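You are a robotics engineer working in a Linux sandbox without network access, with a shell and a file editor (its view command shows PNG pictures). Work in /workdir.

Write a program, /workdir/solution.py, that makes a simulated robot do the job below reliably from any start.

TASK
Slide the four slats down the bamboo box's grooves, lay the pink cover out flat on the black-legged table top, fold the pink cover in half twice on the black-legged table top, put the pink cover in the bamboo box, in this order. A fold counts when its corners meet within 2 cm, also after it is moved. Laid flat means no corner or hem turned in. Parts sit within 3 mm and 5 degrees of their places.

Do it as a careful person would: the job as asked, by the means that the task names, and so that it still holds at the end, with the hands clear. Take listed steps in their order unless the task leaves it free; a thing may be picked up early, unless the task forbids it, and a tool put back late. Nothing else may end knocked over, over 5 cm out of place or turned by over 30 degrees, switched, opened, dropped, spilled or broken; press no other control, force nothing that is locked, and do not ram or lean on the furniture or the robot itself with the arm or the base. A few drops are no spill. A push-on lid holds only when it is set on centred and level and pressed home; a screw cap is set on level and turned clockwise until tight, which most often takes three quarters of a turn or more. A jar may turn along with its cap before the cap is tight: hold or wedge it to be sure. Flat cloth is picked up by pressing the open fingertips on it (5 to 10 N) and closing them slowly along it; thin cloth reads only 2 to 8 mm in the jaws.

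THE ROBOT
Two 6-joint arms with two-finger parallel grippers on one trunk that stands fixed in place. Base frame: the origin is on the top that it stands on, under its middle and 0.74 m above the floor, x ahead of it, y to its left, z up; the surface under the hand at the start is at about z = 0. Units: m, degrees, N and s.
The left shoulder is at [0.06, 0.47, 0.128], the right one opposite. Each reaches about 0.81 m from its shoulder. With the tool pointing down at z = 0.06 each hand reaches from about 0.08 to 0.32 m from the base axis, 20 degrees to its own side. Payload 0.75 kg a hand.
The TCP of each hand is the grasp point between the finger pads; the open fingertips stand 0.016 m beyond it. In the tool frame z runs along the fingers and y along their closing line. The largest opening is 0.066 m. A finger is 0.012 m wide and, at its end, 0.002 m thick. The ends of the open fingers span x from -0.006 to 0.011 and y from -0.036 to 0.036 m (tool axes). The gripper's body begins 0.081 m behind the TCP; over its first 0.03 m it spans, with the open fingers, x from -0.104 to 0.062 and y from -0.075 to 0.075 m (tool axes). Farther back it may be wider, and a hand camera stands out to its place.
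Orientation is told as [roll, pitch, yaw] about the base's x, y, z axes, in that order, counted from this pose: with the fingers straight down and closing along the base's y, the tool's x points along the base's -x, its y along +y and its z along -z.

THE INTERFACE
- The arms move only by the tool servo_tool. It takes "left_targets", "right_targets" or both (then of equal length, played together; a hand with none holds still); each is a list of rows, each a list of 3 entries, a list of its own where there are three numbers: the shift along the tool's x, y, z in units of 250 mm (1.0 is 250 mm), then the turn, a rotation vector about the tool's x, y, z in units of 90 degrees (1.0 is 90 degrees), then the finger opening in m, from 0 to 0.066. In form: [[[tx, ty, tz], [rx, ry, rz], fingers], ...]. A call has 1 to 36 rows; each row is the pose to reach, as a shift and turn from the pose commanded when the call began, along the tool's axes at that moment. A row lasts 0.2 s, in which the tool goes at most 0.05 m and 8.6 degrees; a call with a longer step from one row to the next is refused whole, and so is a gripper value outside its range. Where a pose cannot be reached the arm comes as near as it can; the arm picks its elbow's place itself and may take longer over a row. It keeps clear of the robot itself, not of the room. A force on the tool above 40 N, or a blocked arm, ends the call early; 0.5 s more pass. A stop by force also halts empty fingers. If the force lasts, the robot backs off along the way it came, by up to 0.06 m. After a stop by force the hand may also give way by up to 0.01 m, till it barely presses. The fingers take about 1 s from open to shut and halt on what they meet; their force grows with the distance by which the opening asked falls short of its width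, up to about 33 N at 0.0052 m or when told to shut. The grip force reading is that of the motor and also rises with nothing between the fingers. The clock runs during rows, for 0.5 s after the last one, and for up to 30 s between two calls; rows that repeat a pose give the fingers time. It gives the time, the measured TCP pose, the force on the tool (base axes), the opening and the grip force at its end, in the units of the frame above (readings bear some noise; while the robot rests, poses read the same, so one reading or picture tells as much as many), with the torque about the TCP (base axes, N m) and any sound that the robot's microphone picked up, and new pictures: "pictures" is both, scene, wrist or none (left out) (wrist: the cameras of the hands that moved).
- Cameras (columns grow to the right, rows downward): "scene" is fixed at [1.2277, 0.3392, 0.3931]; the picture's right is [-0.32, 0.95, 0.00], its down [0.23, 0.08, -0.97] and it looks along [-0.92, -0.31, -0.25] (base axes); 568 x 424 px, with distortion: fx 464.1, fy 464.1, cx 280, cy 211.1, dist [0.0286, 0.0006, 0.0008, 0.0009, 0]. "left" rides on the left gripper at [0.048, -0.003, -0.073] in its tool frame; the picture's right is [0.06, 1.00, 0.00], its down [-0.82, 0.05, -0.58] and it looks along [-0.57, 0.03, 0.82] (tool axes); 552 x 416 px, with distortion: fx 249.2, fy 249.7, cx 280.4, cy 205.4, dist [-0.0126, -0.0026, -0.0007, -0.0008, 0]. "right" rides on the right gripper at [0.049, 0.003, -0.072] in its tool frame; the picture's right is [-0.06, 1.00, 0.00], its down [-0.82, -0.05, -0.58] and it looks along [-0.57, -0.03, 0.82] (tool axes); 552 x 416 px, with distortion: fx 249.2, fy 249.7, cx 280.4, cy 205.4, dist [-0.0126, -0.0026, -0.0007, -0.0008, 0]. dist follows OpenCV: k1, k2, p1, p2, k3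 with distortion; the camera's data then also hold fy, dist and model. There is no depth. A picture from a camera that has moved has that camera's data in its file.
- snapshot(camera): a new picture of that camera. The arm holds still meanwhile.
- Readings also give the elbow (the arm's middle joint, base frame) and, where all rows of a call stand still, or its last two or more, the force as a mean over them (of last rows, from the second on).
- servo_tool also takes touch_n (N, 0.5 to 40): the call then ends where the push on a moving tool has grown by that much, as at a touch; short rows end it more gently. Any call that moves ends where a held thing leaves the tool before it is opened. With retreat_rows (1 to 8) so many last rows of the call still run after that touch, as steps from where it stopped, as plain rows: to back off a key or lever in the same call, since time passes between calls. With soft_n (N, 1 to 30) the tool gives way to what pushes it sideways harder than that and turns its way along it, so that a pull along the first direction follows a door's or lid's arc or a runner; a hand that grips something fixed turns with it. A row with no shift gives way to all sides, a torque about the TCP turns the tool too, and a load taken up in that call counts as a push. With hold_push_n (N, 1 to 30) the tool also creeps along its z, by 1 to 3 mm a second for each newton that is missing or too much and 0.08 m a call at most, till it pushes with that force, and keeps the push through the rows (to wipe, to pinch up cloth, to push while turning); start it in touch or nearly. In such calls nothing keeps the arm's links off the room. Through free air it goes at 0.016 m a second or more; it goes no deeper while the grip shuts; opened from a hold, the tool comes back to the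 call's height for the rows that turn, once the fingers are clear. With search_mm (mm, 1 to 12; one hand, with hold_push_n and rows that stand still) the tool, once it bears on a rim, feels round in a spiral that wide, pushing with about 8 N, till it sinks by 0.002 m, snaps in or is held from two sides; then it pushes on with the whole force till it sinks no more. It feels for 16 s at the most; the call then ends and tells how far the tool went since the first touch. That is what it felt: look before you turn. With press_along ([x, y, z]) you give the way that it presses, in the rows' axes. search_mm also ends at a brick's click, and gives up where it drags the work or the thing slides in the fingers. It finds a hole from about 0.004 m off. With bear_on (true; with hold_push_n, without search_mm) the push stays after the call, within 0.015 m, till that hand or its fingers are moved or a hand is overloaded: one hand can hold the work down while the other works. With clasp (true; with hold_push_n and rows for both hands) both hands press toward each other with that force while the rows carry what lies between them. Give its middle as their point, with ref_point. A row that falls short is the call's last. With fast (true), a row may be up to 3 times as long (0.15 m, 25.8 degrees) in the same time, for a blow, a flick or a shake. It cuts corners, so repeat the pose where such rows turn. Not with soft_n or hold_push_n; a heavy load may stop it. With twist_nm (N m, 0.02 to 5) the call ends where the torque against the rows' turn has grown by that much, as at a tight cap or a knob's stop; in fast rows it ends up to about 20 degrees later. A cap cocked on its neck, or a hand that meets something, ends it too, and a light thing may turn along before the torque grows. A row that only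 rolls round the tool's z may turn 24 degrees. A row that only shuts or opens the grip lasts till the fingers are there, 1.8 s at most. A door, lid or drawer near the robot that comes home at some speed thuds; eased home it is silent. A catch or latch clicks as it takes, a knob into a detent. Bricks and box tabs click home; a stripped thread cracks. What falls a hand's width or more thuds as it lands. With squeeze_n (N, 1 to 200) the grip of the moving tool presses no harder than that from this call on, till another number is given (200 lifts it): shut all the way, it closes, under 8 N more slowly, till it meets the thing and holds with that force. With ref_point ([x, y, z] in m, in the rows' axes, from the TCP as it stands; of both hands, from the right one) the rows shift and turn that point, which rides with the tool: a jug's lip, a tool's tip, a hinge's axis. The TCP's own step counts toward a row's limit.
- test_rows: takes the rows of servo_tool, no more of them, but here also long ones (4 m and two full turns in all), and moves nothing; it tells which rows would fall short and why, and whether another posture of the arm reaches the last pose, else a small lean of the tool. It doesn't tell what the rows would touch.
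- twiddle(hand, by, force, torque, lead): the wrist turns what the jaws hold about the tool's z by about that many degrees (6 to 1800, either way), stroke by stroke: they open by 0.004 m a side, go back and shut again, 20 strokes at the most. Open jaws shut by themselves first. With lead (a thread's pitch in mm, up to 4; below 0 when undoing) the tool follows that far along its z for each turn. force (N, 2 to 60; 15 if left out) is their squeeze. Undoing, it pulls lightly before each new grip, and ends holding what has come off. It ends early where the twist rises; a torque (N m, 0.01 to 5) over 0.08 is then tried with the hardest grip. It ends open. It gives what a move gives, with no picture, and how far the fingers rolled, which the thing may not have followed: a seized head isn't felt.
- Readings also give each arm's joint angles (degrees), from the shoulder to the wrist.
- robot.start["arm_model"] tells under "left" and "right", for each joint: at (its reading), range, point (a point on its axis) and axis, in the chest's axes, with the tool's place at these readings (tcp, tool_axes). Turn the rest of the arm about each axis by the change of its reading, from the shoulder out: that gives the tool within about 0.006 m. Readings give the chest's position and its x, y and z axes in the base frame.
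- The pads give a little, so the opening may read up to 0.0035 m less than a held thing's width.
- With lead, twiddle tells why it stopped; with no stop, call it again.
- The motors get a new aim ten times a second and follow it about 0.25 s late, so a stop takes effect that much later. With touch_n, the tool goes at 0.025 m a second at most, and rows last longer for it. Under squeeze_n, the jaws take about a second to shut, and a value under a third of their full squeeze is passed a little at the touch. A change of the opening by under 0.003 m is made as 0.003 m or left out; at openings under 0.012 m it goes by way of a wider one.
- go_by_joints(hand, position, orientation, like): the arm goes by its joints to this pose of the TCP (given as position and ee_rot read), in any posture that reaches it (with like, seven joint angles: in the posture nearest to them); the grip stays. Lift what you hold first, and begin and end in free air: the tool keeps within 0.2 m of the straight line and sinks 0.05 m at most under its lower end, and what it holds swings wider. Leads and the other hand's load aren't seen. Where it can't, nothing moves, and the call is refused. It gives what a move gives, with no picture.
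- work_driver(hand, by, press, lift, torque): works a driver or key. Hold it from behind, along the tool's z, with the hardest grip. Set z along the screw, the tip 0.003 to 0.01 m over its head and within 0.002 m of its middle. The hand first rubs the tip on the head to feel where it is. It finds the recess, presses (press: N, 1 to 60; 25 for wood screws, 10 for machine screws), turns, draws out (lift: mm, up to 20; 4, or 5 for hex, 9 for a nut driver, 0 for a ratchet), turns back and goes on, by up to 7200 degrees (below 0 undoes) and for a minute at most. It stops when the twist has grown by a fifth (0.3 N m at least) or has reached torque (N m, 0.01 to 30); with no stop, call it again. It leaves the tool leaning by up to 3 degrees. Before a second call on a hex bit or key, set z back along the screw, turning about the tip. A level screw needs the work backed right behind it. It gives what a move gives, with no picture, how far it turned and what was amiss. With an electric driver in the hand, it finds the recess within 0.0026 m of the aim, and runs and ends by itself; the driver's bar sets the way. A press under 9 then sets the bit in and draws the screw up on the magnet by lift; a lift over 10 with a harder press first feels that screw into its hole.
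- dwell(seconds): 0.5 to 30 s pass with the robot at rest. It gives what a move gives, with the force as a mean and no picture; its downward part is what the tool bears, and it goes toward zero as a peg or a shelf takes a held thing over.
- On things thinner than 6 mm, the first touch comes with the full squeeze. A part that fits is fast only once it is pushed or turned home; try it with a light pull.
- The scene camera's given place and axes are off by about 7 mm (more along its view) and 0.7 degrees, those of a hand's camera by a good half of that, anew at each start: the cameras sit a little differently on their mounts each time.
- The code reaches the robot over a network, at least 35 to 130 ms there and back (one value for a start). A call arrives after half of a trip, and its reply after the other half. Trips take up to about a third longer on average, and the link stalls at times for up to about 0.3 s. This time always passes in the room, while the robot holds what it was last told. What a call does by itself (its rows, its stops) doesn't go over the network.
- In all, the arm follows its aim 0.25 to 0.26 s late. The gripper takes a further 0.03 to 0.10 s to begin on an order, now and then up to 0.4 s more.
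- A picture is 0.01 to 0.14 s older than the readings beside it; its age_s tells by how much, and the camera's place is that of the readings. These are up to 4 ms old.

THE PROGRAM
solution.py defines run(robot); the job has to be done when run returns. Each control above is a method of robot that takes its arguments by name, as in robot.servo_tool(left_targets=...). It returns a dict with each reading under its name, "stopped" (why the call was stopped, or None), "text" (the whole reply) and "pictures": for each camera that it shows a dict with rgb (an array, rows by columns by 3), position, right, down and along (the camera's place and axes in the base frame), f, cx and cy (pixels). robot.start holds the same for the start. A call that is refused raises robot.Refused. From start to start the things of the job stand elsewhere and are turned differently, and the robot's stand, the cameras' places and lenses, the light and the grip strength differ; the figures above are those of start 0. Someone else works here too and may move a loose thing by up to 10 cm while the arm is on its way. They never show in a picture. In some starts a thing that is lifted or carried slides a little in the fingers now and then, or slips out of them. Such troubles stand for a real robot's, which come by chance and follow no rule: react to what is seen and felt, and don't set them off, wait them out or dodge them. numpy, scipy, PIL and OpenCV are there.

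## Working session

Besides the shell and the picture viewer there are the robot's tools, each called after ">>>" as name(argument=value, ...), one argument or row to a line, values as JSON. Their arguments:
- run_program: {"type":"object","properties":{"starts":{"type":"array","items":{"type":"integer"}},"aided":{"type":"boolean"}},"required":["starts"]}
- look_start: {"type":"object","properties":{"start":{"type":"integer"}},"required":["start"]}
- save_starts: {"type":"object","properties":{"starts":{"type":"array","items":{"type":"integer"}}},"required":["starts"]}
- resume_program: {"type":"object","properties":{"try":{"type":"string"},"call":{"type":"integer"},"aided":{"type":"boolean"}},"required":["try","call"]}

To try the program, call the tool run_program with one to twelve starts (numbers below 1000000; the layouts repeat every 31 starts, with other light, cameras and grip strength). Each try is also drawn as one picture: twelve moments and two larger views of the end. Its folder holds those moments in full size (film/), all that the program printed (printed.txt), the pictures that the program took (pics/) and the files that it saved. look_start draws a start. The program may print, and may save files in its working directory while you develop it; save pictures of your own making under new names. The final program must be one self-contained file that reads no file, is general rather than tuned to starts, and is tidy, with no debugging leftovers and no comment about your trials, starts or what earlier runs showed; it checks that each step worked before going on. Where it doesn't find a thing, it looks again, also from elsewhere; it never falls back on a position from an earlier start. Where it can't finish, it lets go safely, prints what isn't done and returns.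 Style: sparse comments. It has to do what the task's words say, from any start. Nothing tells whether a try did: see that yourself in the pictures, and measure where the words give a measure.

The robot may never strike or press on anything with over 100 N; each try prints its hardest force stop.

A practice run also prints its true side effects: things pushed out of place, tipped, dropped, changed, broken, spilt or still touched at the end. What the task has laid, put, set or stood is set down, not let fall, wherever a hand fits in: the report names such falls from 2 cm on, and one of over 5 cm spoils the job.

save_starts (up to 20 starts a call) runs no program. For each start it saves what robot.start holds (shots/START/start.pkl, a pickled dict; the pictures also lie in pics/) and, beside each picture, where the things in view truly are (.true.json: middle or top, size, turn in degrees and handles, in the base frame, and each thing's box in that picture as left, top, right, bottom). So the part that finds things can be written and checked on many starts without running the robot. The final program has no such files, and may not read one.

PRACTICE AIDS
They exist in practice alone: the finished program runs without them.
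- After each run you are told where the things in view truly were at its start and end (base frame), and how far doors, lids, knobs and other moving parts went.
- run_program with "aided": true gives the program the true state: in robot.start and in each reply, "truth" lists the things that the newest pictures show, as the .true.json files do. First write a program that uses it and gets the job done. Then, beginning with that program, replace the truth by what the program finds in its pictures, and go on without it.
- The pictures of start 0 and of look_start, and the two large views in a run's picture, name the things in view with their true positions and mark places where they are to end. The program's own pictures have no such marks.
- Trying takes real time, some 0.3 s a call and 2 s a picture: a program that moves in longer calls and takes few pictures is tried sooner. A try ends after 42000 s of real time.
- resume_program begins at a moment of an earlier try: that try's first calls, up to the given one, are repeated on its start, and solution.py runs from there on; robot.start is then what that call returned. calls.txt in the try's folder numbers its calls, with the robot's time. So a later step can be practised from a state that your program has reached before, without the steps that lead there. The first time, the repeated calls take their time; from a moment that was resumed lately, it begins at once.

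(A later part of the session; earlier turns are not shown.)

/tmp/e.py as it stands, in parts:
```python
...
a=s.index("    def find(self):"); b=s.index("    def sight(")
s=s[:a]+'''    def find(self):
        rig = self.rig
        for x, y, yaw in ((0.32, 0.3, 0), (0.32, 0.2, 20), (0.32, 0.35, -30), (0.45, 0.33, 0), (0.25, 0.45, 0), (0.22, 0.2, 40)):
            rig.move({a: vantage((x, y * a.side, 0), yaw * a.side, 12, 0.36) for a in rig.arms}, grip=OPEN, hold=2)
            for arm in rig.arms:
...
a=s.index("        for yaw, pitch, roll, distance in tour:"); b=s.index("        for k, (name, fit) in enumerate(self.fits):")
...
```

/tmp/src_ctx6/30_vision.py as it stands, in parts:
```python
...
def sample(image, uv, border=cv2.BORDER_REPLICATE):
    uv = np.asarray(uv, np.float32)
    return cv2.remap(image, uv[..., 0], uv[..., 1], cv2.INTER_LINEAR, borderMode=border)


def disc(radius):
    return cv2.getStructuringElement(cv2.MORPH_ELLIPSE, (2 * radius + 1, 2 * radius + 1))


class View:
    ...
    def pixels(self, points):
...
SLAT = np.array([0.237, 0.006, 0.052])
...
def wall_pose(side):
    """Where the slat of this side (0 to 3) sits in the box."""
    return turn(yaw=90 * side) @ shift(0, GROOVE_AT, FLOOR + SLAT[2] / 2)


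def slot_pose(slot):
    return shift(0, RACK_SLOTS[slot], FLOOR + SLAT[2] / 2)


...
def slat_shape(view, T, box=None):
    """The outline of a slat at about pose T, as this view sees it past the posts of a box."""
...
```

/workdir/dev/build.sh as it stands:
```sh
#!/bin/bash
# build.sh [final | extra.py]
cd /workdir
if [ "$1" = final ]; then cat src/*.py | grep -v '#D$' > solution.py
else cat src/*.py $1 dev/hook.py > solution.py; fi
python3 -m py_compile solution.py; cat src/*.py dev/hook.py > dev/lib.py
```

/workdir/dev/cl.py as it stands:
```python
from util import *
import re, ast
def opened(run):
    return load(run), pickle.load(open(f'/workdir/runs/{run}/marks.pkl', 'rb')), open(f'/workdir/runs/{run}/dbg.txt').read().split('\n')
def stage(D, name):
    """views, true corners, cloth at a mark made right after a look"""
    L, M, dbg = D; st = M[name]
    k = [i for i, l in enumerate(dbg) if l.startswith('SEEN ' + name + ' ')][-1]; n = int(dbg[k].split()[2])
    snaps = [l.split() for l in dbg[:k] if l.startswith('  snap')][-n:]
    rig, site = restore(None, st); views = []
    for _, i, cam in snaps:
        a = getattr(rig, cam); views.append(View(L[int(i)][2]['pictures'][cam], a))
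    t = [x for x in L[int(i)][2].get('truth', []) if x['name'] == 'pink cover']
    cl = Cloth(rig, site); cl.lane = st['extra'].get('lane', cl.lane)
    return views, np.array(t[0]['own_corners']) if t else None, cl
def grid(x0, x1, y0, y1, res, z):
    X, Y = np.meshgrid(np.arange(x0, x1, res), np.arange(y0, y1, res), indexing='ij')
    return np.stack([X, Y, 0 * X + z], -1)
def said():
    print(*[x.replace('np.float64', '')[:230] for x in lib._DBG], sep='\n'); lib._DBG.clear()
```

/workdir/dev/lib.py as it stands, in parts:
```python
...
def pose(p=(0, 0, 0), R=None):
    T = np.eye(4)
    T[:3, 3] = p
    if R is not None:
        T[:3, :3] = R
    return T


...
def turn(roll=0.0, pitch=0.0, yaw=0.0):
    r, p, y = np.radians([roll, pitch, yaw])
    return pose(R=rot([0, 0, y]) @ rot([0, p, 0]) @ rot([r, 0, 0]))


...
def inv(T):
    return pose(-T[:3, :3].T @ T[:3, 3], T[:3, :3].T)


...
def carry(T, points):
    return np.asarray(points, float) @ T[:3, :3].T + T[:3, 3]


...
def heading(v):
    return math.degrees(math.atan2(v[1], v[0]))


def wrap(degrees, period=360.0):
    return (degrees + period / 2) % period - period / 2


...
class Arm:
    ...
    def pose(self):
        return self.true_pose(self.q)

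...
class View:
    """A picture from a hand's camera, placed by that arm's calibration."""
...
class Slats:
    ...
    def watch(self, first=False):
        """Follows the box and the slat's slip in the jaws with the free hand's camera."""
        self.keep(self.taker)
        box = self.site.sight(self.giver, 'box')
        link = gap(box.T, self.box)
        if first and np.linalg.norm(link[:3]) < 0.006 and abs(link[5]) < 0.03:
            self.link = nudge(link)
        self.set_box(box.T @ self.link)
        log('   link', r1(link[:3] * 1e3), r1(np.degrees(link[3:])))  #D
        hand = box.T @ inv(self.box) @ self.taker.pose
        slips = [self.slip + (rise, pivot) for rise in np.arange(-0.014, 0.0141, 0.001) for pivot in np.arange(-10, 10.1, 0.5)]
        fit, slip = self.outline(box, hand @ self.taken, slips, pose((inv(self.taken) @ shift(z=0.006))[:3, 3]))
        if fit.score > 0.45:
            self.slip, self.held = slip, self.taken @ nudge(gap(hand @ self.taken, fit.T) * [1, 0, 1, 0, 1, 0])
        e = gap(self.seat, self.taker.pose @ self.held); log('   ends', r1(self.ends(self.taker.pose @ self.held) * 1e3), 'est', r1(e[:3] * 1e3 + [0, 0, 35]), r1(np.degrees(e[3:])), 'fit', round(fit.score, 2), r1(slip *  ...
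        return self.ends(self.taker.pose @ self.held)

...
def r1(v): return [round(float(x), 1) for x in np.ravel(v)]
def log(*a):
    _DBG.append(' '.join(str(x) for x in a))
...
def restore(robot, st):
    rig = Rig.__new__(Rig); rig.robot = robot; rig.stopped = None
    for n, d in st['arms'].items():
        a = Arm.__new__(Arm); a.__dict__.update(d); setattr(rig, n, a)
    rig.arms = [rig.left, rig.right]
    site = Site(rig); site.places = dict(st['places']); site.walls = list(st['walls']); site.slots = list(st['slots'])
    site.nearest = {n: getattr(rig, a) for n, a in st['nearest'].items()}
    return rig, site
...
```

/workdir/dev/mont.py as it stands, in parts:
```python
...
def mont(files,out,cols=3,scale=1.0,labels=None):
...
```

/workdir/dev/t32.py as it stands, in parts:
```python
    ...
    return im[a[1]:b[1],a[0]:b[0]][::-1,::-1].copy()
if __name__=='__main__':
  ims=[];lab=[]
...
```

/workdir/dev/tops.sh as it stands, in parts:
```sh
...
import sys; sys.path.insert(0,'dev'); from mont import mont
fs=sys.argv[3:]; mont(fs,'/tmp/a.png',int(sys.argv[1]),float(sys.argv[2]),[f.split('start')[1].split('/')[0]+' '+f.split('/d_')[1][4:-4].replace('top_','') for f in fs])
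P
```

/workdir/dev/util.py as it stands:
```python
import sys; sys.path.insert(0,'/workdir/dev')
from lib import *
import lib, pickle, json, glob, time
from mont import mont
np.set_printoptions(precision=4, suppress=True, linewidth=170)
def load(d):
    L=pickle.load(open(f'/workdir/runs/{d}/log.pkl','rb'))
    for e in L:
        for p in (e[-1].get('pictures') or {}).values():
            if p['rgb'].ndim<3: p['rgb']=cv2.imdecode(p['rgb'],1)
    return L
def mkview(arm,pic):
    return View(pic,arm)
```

```bash
cd /workdir/dev && cat > t41.py <<'E'
from cl import *
def drops(run):
    L,M,dbg=opened(run); out=[]; seen=[]
    for k in range(3):
        if 'drop%d'%k not in M: continue
        rig,site=restore(None,M['drop%d'%k]); vs=[]; tr={}
        for i,l in enumerate(dbg):
            if l.startswith('VIEW %d'%k) and dbg[i+2].startswith('  snap'):
                _,n,cam=dbg[i+2].split(); a=getattr(rig,cam); a.width=0.066; vs.append(View(L[int(n)][2]['pictures'][cam],a))
                for t in L[int(n)][2]['truth']:
                    if t['name']=='side slat': tr[tuple(t['centre'])]=t
        new=[t for t in tr.values() if (t['tilt'] or t['centre'][2]>0.036) and all(np.linalg.norm(np.subtract(t['centre'],s['centre']))>0.012 for s in seen)]
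        out.append((k,vs,new,list(seen),site)); seen+=new
    return out
if __name__=='__main__':
    ims=[];labs=[]
    for s in range(1,7):
        for k,vs,new,old,site in drops('044_start%d'%s):
            print(s,k,len(vs),[(t['centre'],t['yaw'],t['tilt'],t['foot_top_z']) for t in new])
            ims.append(vs[0].rgb[:260,80:470,::-1]); labs.append(f'{s} {k}')
    mont(ims,'/tmp/a.png',6,0.62,labs)
E
python3 t41.py
```

```text
1 0 1 [([0.321, 0.109, 0.022], 52.0, 92, [0.012, 0.032])]
1 1 1 [([0.303, 0.224, 0.023], 25.0, 95, [0.0, 0.046])]
1 2 4 [([0.293, -0.184, 0.031], 118.0, 3, [0.0, 0.062])]
2 0 1 [([0.243, -0.003, 0.013], 68.0, 111, [0.0, 0.026])]
2 1 1 [([0.284, 0.199, 0.025], 41.0, 94, [0.0, 0.05])]
2 2 4 [([0.279, -0.171, 0.013], 135.0, 94, [0.007, 0.019])]
3 0 1 [([0.275, 0.105, 0.017], 39.0, 84, [0.0, 0.034])]
3 1 1 [([0.312, 0.235, 0.05], 2.0, 0, [0.024, 0.076])]
3 2 4 [([0.262, -0.173, 0.008], 134.0, 88, [0.0, 0.016])]
4 0 1 [([0.335, 0.12, 0.008], 19.0, 93, [0.0, 0.015])]
4 1 1 [([0.339, 0.173, 0.024], 7.0, 111, [0.002, 0.047])]
4 2 4 []
5 0 1 [([0.337, 0.115, 0.008], 29.0, 92, [0.0, 0.016])]
5 1 1 [([0.334, 0.224, 0.05], 4.0, 0, [0.024, 0.076])]
5 2 2 [([0.241, -0.124, 0.003], 111.0, 90, [0.0, 0.006]), ([0.336, 0.192, 0.027], 7.0, 90, [0.024, 0.03])]
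6 0 1 [([0.279, 0.069, 0.021], 57.0, 103, [0.0, 0.043])]
6 1 1 [([0.31, 0.191, 0.05], 23.0, 0, [0.024, 0.076])]
6 2 4 [([0.267, -0.17, 0.008], 140.0, 88, [0.0, 0.015])]
```

View /tmp/a.png

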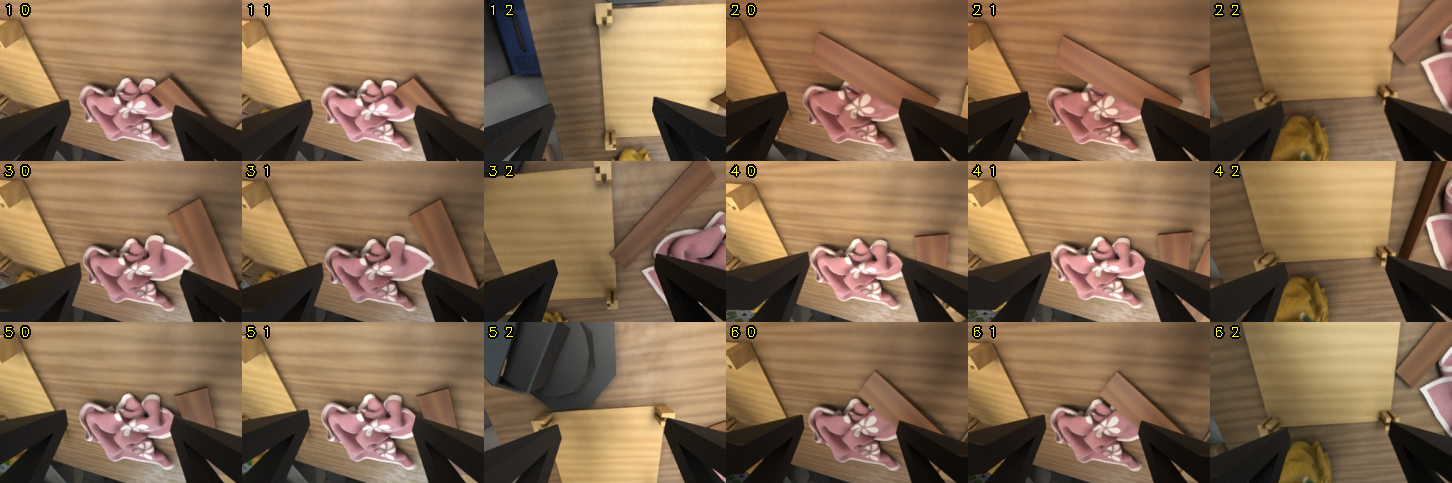

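```bash
cd /workdir/dev && cat > t42.py <<'E'
from t41 import *
def reddish(view):
    colour = np.log(cv2.GaussianBlur(view.image,(0,0),1.0) + 4)
    red, blue = colour[..., 0] - colour[..., 1], colour[..., 2] - colour[..., 1]
    ground = view.ground(np.indices((view.width, view.height)).T.reshape(-1, 2)).reshape(view.height, view.width, 3)
    on = (view.hidden < 0.5) & (np.abs(ground[..., :2] - [0.3, -0.05]) < [0.3, 0.5]).all(2)
    r0, b0 = np.median(red[on]), np.median(blue[on])
    return red - r0, blue - b0, on
ims=[]
for s,k in ((2,1),(3,2),(4,2),(6,1),(5,1)):
    v=drops('044_start%d'%s)[k][1][0]; r,b,on=reddish(v)
    ims+=[v.rgb[:300,:,::-1], cv2.applyColorMap(np.clip(128+r*600,0,255).astype(np.uint8),cv2.COLORMAP_JET)[:300], cv2.applyColorMap(np.clip(128+b*600,0,255).astype(np.uint8),cv2.COLORMAP_JET)[:300]]
mont([ims[3*i+j] for j in range(3) for i in range(5)],'/tmp/a.png',5,0.52,['']*15)
E
python3 t42.py
```

```text
(no output)
```

View /tmp/a.png

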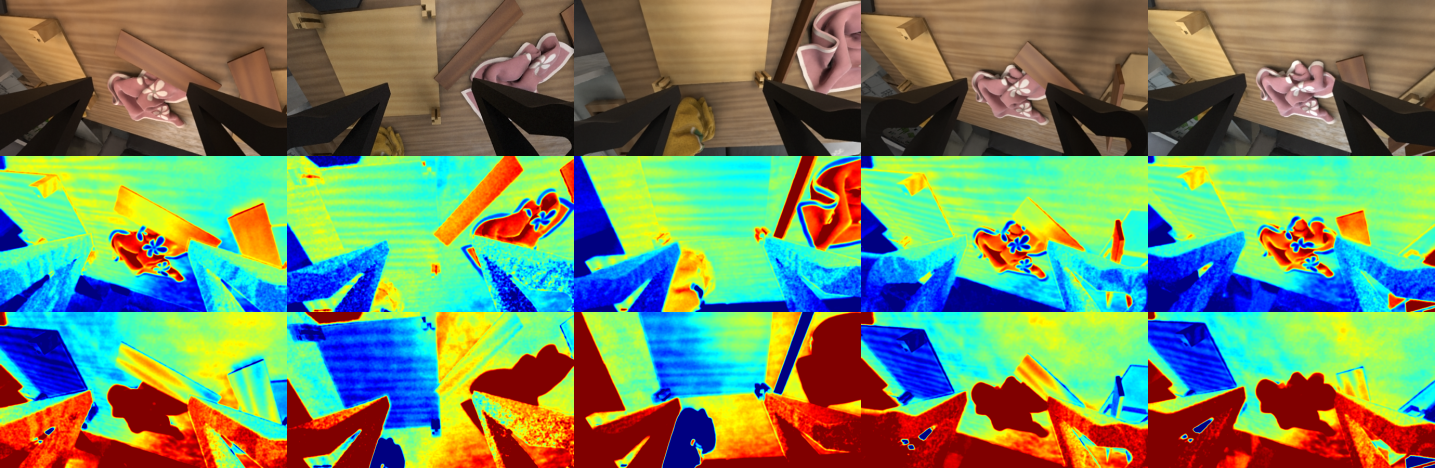

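```bash
cd /workdir/dev && cat > t42.py <<'E'
from t41 import *
def hue(view, site):
    R, G, B = cv2.GaussianBlur(view.image,(0,0),1.0).transpose(2,0,1)
    h = np.degrees(np.arctan2(1.732*(G-B), 2*R-G-B)); sat=(R-np.minimum(G,B))/(R+10)
    ground = view.ground(np.indices((view.width, view.height)).T.reshape(-1, 2)).reshape(view.height, view.width, 3)
    on = (view.hidden < 0.5) & (np.abs(ground[..., :2] - [0.3, -0.05]) < [0.3, 0.5]).all(2)
    for n in ('box','rack'): on &= np.abs(carry(inv(site.places[n]),ground)[...,:2]).max(2)>0.15
    h0=np.median(h[on]); print(round(h0,1),np.percentile(h[on],[25,75,95]).round(1), np.median(sat[on]).round(2))
    return h0-h, sat
ims=[]
for s,k in ((2,1),(3,2),(4,2),(6,1),(5,2),(1,2),(1,1),(3,1)):
    d=drops('044_start%d'%s)[k]; v=d[1][-1]; h,sat=hue(v,d[4])
    m=cv2.applyColorMap(np.clip(64+h*10,0,255).astype(np.uint8),cv2.COLORMAP_JET); m[sat<0.2]=0
    ims+=[v.rgb[:300,:,::-1], m[:300]]
mont([ims[2*(i+4*q)+j] for q in range(2) for j in range(2) for i in range(4)],'/tmp/a.png',4,0.55,['']*16)
E
python3 t42.py
```

```text
26.1 [23.  26.7 27.7] 0.46
27.0 [20.5 29.3 32.2] 0.35
24.8 [ 7.8 30.3 38.4] 0.36
29.2 [28.  30.2 31.7] 0.41
29.7 [22.4 32.8 66.8] 0.18
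29.1 [23.2 32.4 39.3] 0.36
29.3 [27.3 30.3 30.9] 0.37
28.7 [23.7 29.9 31.6] 0.38
```

View /tmp/a.png

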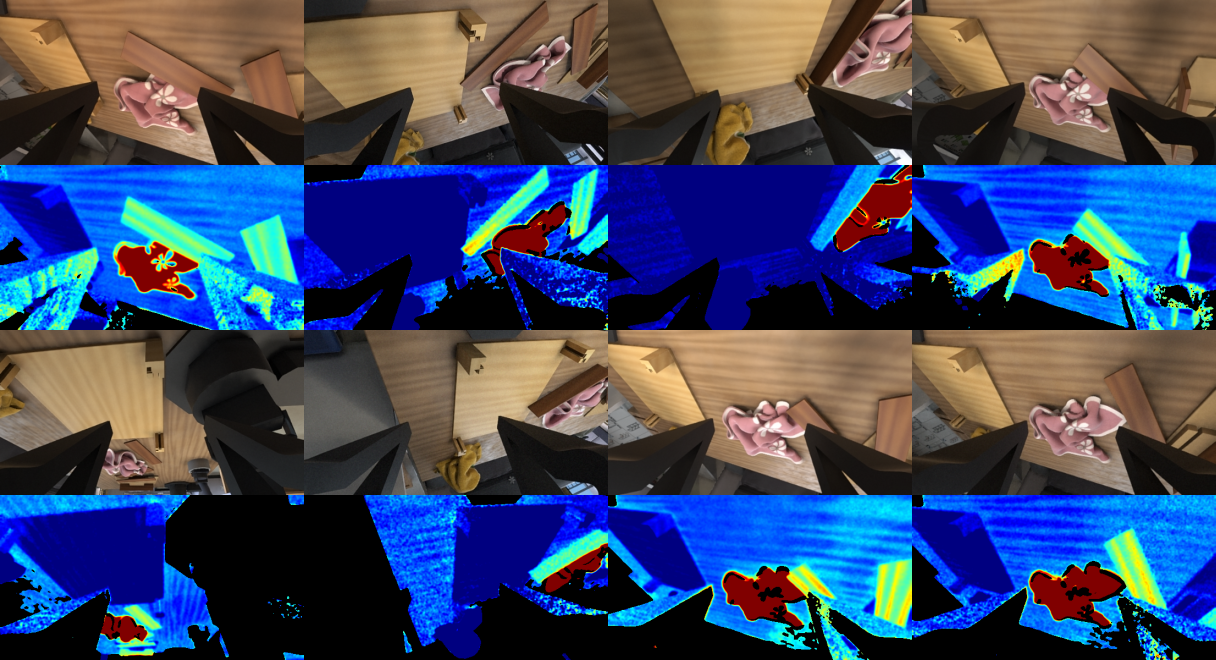

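```bash
cd /workdir && sed -n '275,317p' src/30_vision.py | head -12 && cat > src/38_stray.py <<'E'
# ---------------------------------------------------------------- a slat that has fallen

def slat_evidence(view, site):
    """Per pixel +1 where it has a slat's hue, -1 where it has another, 0 where nothing can be told."""
    R, G, B = cv2.GaussianBlur(view.image, (0, 0), 0.8).transpose(2, 0, 1)
    hue = np.degrees(np.arctan2(math.sqrt(3) * (G - B), 2 * R - G - B))
    vivid = (R - B > 0.2 * R + 2) & (view.hidden < 0.5)
    ground = view.ground(np.indices((view.width, view.height)).T.reshape(-1, 2)).reshape(view.height, view.width, 3)
    near = (np.abs(ground[..., :2] - [0.3, -0.05]) < [0.38, 0.58]).all(2)
    table = vivid & near & (hue > 15)
    for name in site.PERIOD:
        table &= np.abs(carry(inv(site.places[name]), ground)[..., :2]).max(2) > 0.15
    redder = (np.percentile(hue[table], 60) if table.sum() > 500 else 28) - hue
    slat = cv2.morphologyEx((vivid & near & (redder > 5) & (redder < 19)).astype(np.uint8), cv2.MORPH_OPEN, disc(1))
    unknown = view.hidden.copy()
    corners = np.array(list(itertools.product((-1, 1), repeat=3))) * (SLAT / 2 + 0.003)
    for T in [site.places['box'] @ wall_pose(k) for k in site.walls] + [site.places['rack'] @ slot_pose(k) for k in site.slots]:
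        if carry(inv(view.T) @ T, corners)[:, 2].min() > 0.02:
            cv2.fillConvexPoly(unknown, cv2.convexHull(view.pixels(carry(T, corners)).astype(np.int32)), 1)
    return (2.0 * slat - 1).astype(np.float32) * (1 - unknown)


class Stray:
    """The pose of a loose slat whose silhouette best fills what these views show in its hue."""

    def __init__(self, views, site):
        self.views, self.maps = views, [cv2.GaussianBlur(slat_evidence(v, site), (0, 0), 1) for v in views]
        rng = np.random.default_rng(0)
        k = np.arange(160)
        self.spots = np.c_[(k + 0.5) / 160 - 0.5, 0 * k, (k * 0.618034) % 1 - 0.5] * SLAT
        blobs = [v.ground(np.argwhere(cv2.erode(m, disc(1)) > 0.5)[:, ::-1], 0.02) for v, m in zip(views, self.maps) if m.max() > 0.99]
        blobs = np.vstack(blobs + [np.zeros((1, 3))])
        n = 6000
        guesses = np.c_[blobs[rng.integers(len(blobs), size=n), :2], rng.uniform(0.003, 0.06, n),
                        rng.uniform(0, 180, n), rng.normal(0, 7, n), rng.uniform(0, 180, n)]
        for scale in np.geomspace(1, 0.04, 14):
            guesses = guesses[np.argsort(-self.rate(guesses)[0])[:40]]
            guesses = np.vstack([guesses, np.repeat(guesses, 15, 0) + scale * rng.normal(size=(600, 6)) * [0.015, 0.015, 0.01, 20, 5, 8]])
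        best = guesses[:10].mean(0) if np.ptp(guesses[:10, 3:], axis=0).max() < 20 else guesses[0]
        self.T = pose(best[:3]) @ turn(*best[3:])
        self.support = self.rate(best[None])[1][:, 0]

    def rate(self, guesses):
        """For rows of x, y, z, roll, pitch, yaw: the evidence that each covers, and its mean in each view."""
        roll, pitch, yaw = np.radians(guesses[:, 3:]).T
        along = np.c_[np.cos(yaw) * np.cos(pitch), np.sin(yaw) * np.cos(pitch), -np.sin(pitch)]
        level = np.c_[-np.sin(yaw), np.cos(yaw), 0 * yaw]
        normal = np.cos(roll)[:, None] * level + np.sin(roll)[:, None] * np.cross(along, level)
        across = np.cross(along, normal)
        points = guesses[:, None, :3] + self.spots[:, :1] * along[:, None] + self.spots[:, 2:] * across[:, None]
        total, means = 0, []
        for view, evidence in zip(self.views, self.maps):
            ray = points - view.T[:3, 3]
            size = (np.abs(ray @ normal[..., None]) + SLAT[1] / SLAT[2] * np.abs(ray @ across[..., None]))[..., 0]
            found = sample(evidence, view.pixels(points), cv2.BORDER_CONSTANT)
            total = total + (found * size / np.linalg.norm(ray, axis=2) ** 3).mean(1)
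            means.append(found.mean(1))
        lowest = points[..., 2].min(1)
        return total - 100 * np.maximum(0.001 - lowest, 0) - 100 * np.maximum(lowest - 0.066, 0), np.array(means)


E
dev/build.sh; cd dev; cat > t43.py <<'E'
from t41 import *
def vis(S):
    out=[]
    for v,m in zip(S.views,S.maps):
        im=v.rgb[...,::-1].copy(); im[m>0.5]=im[m>0.5]//2+[0,100,0]; im[np.abs(m)<0.05]//=2
        for u in v.pixels(carry(S.T,slat_shape(v,S.T).P)): cv2.circle(im,tuple(u.round().astype(int).tolist()),1,(255,255,0),-1)
        out.append(im[:300])
    return out
def err(T,t):
    return r1((T[:3,3]-t['centre'])*1e3), round(wrap(heading(T[:3,0])-t['yaw'],180),1), round(abs(wrap(math.degrees(math.acos(T[2,2])),180))), round(abs(wrap(t['tilt'],180)))
if __name__=='__main__':
    ims=[]
    for s in (1,2,3,4,6):
        k,vs,new,old,site=drops('044_start%d'%s)[2]; t0=time.time(); S=Stray(vs,site); print(s,S.support.round(2),r1(S.T[:3,3]*1e3),[err(S.T,t) for t in new],round(time.time()-t0,1)); ims+=vis(S)
    mont(ims[:12],'/tmp/a.png',4,0.55,['']*12)
E
python3 t43.py
```

```text
            tried.append((x, y, yaw))
            T = shift(x, y) @ turn(yaw=yaw)
            fits.append(Fit(view, shape, T, view.doubt(T, mm, degrees) + spread((20, 20, 0), (0, 0, 8)), WIDE))
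    fit = max(fits, key=lambda f: f.quality)
    if 0.4 < fit.score < 0.72:
        T = on_table(fit.T)
        fit = max(fit, best_fit(view, shape, T, view.doubt(T, mm, degrees), tries=30), key=lambda f: f.quality)
    return fit


def calibrate(arms, fits, places):
    """Solves for joint offsets, camera mounts and the things' places from fits given as (thing, fit)."""
1 [ 0.45  0.68 -0.    0.84] [295.4, -185.8, 29.4] [([2.4, -1.8, -1.6], 0.1, 3, 3)] 1.2
2 [0.48 0.49 0.   0.54] [286.3, -169.6, 16.3] [([7.3, 1.4, 3.3], -0.3, 79, 86)] 1.1
3 [0.94 0.79 0.4  0.93] [259.1, -171.7, 8.4] [([-2.9, 1.3, 0.4], 0.9, 88, 88)] 1.1
4 [0.62 0.57 0.15 0.74] [341.6, -207.9, 26.6] [] 1.0
6 [ 0.46  0.42 -0.    0.49] [264.6, -172.7, 11.3] [([-2.4, -2.7, 3.3], 5.0, 84, 88)] 1.1
```

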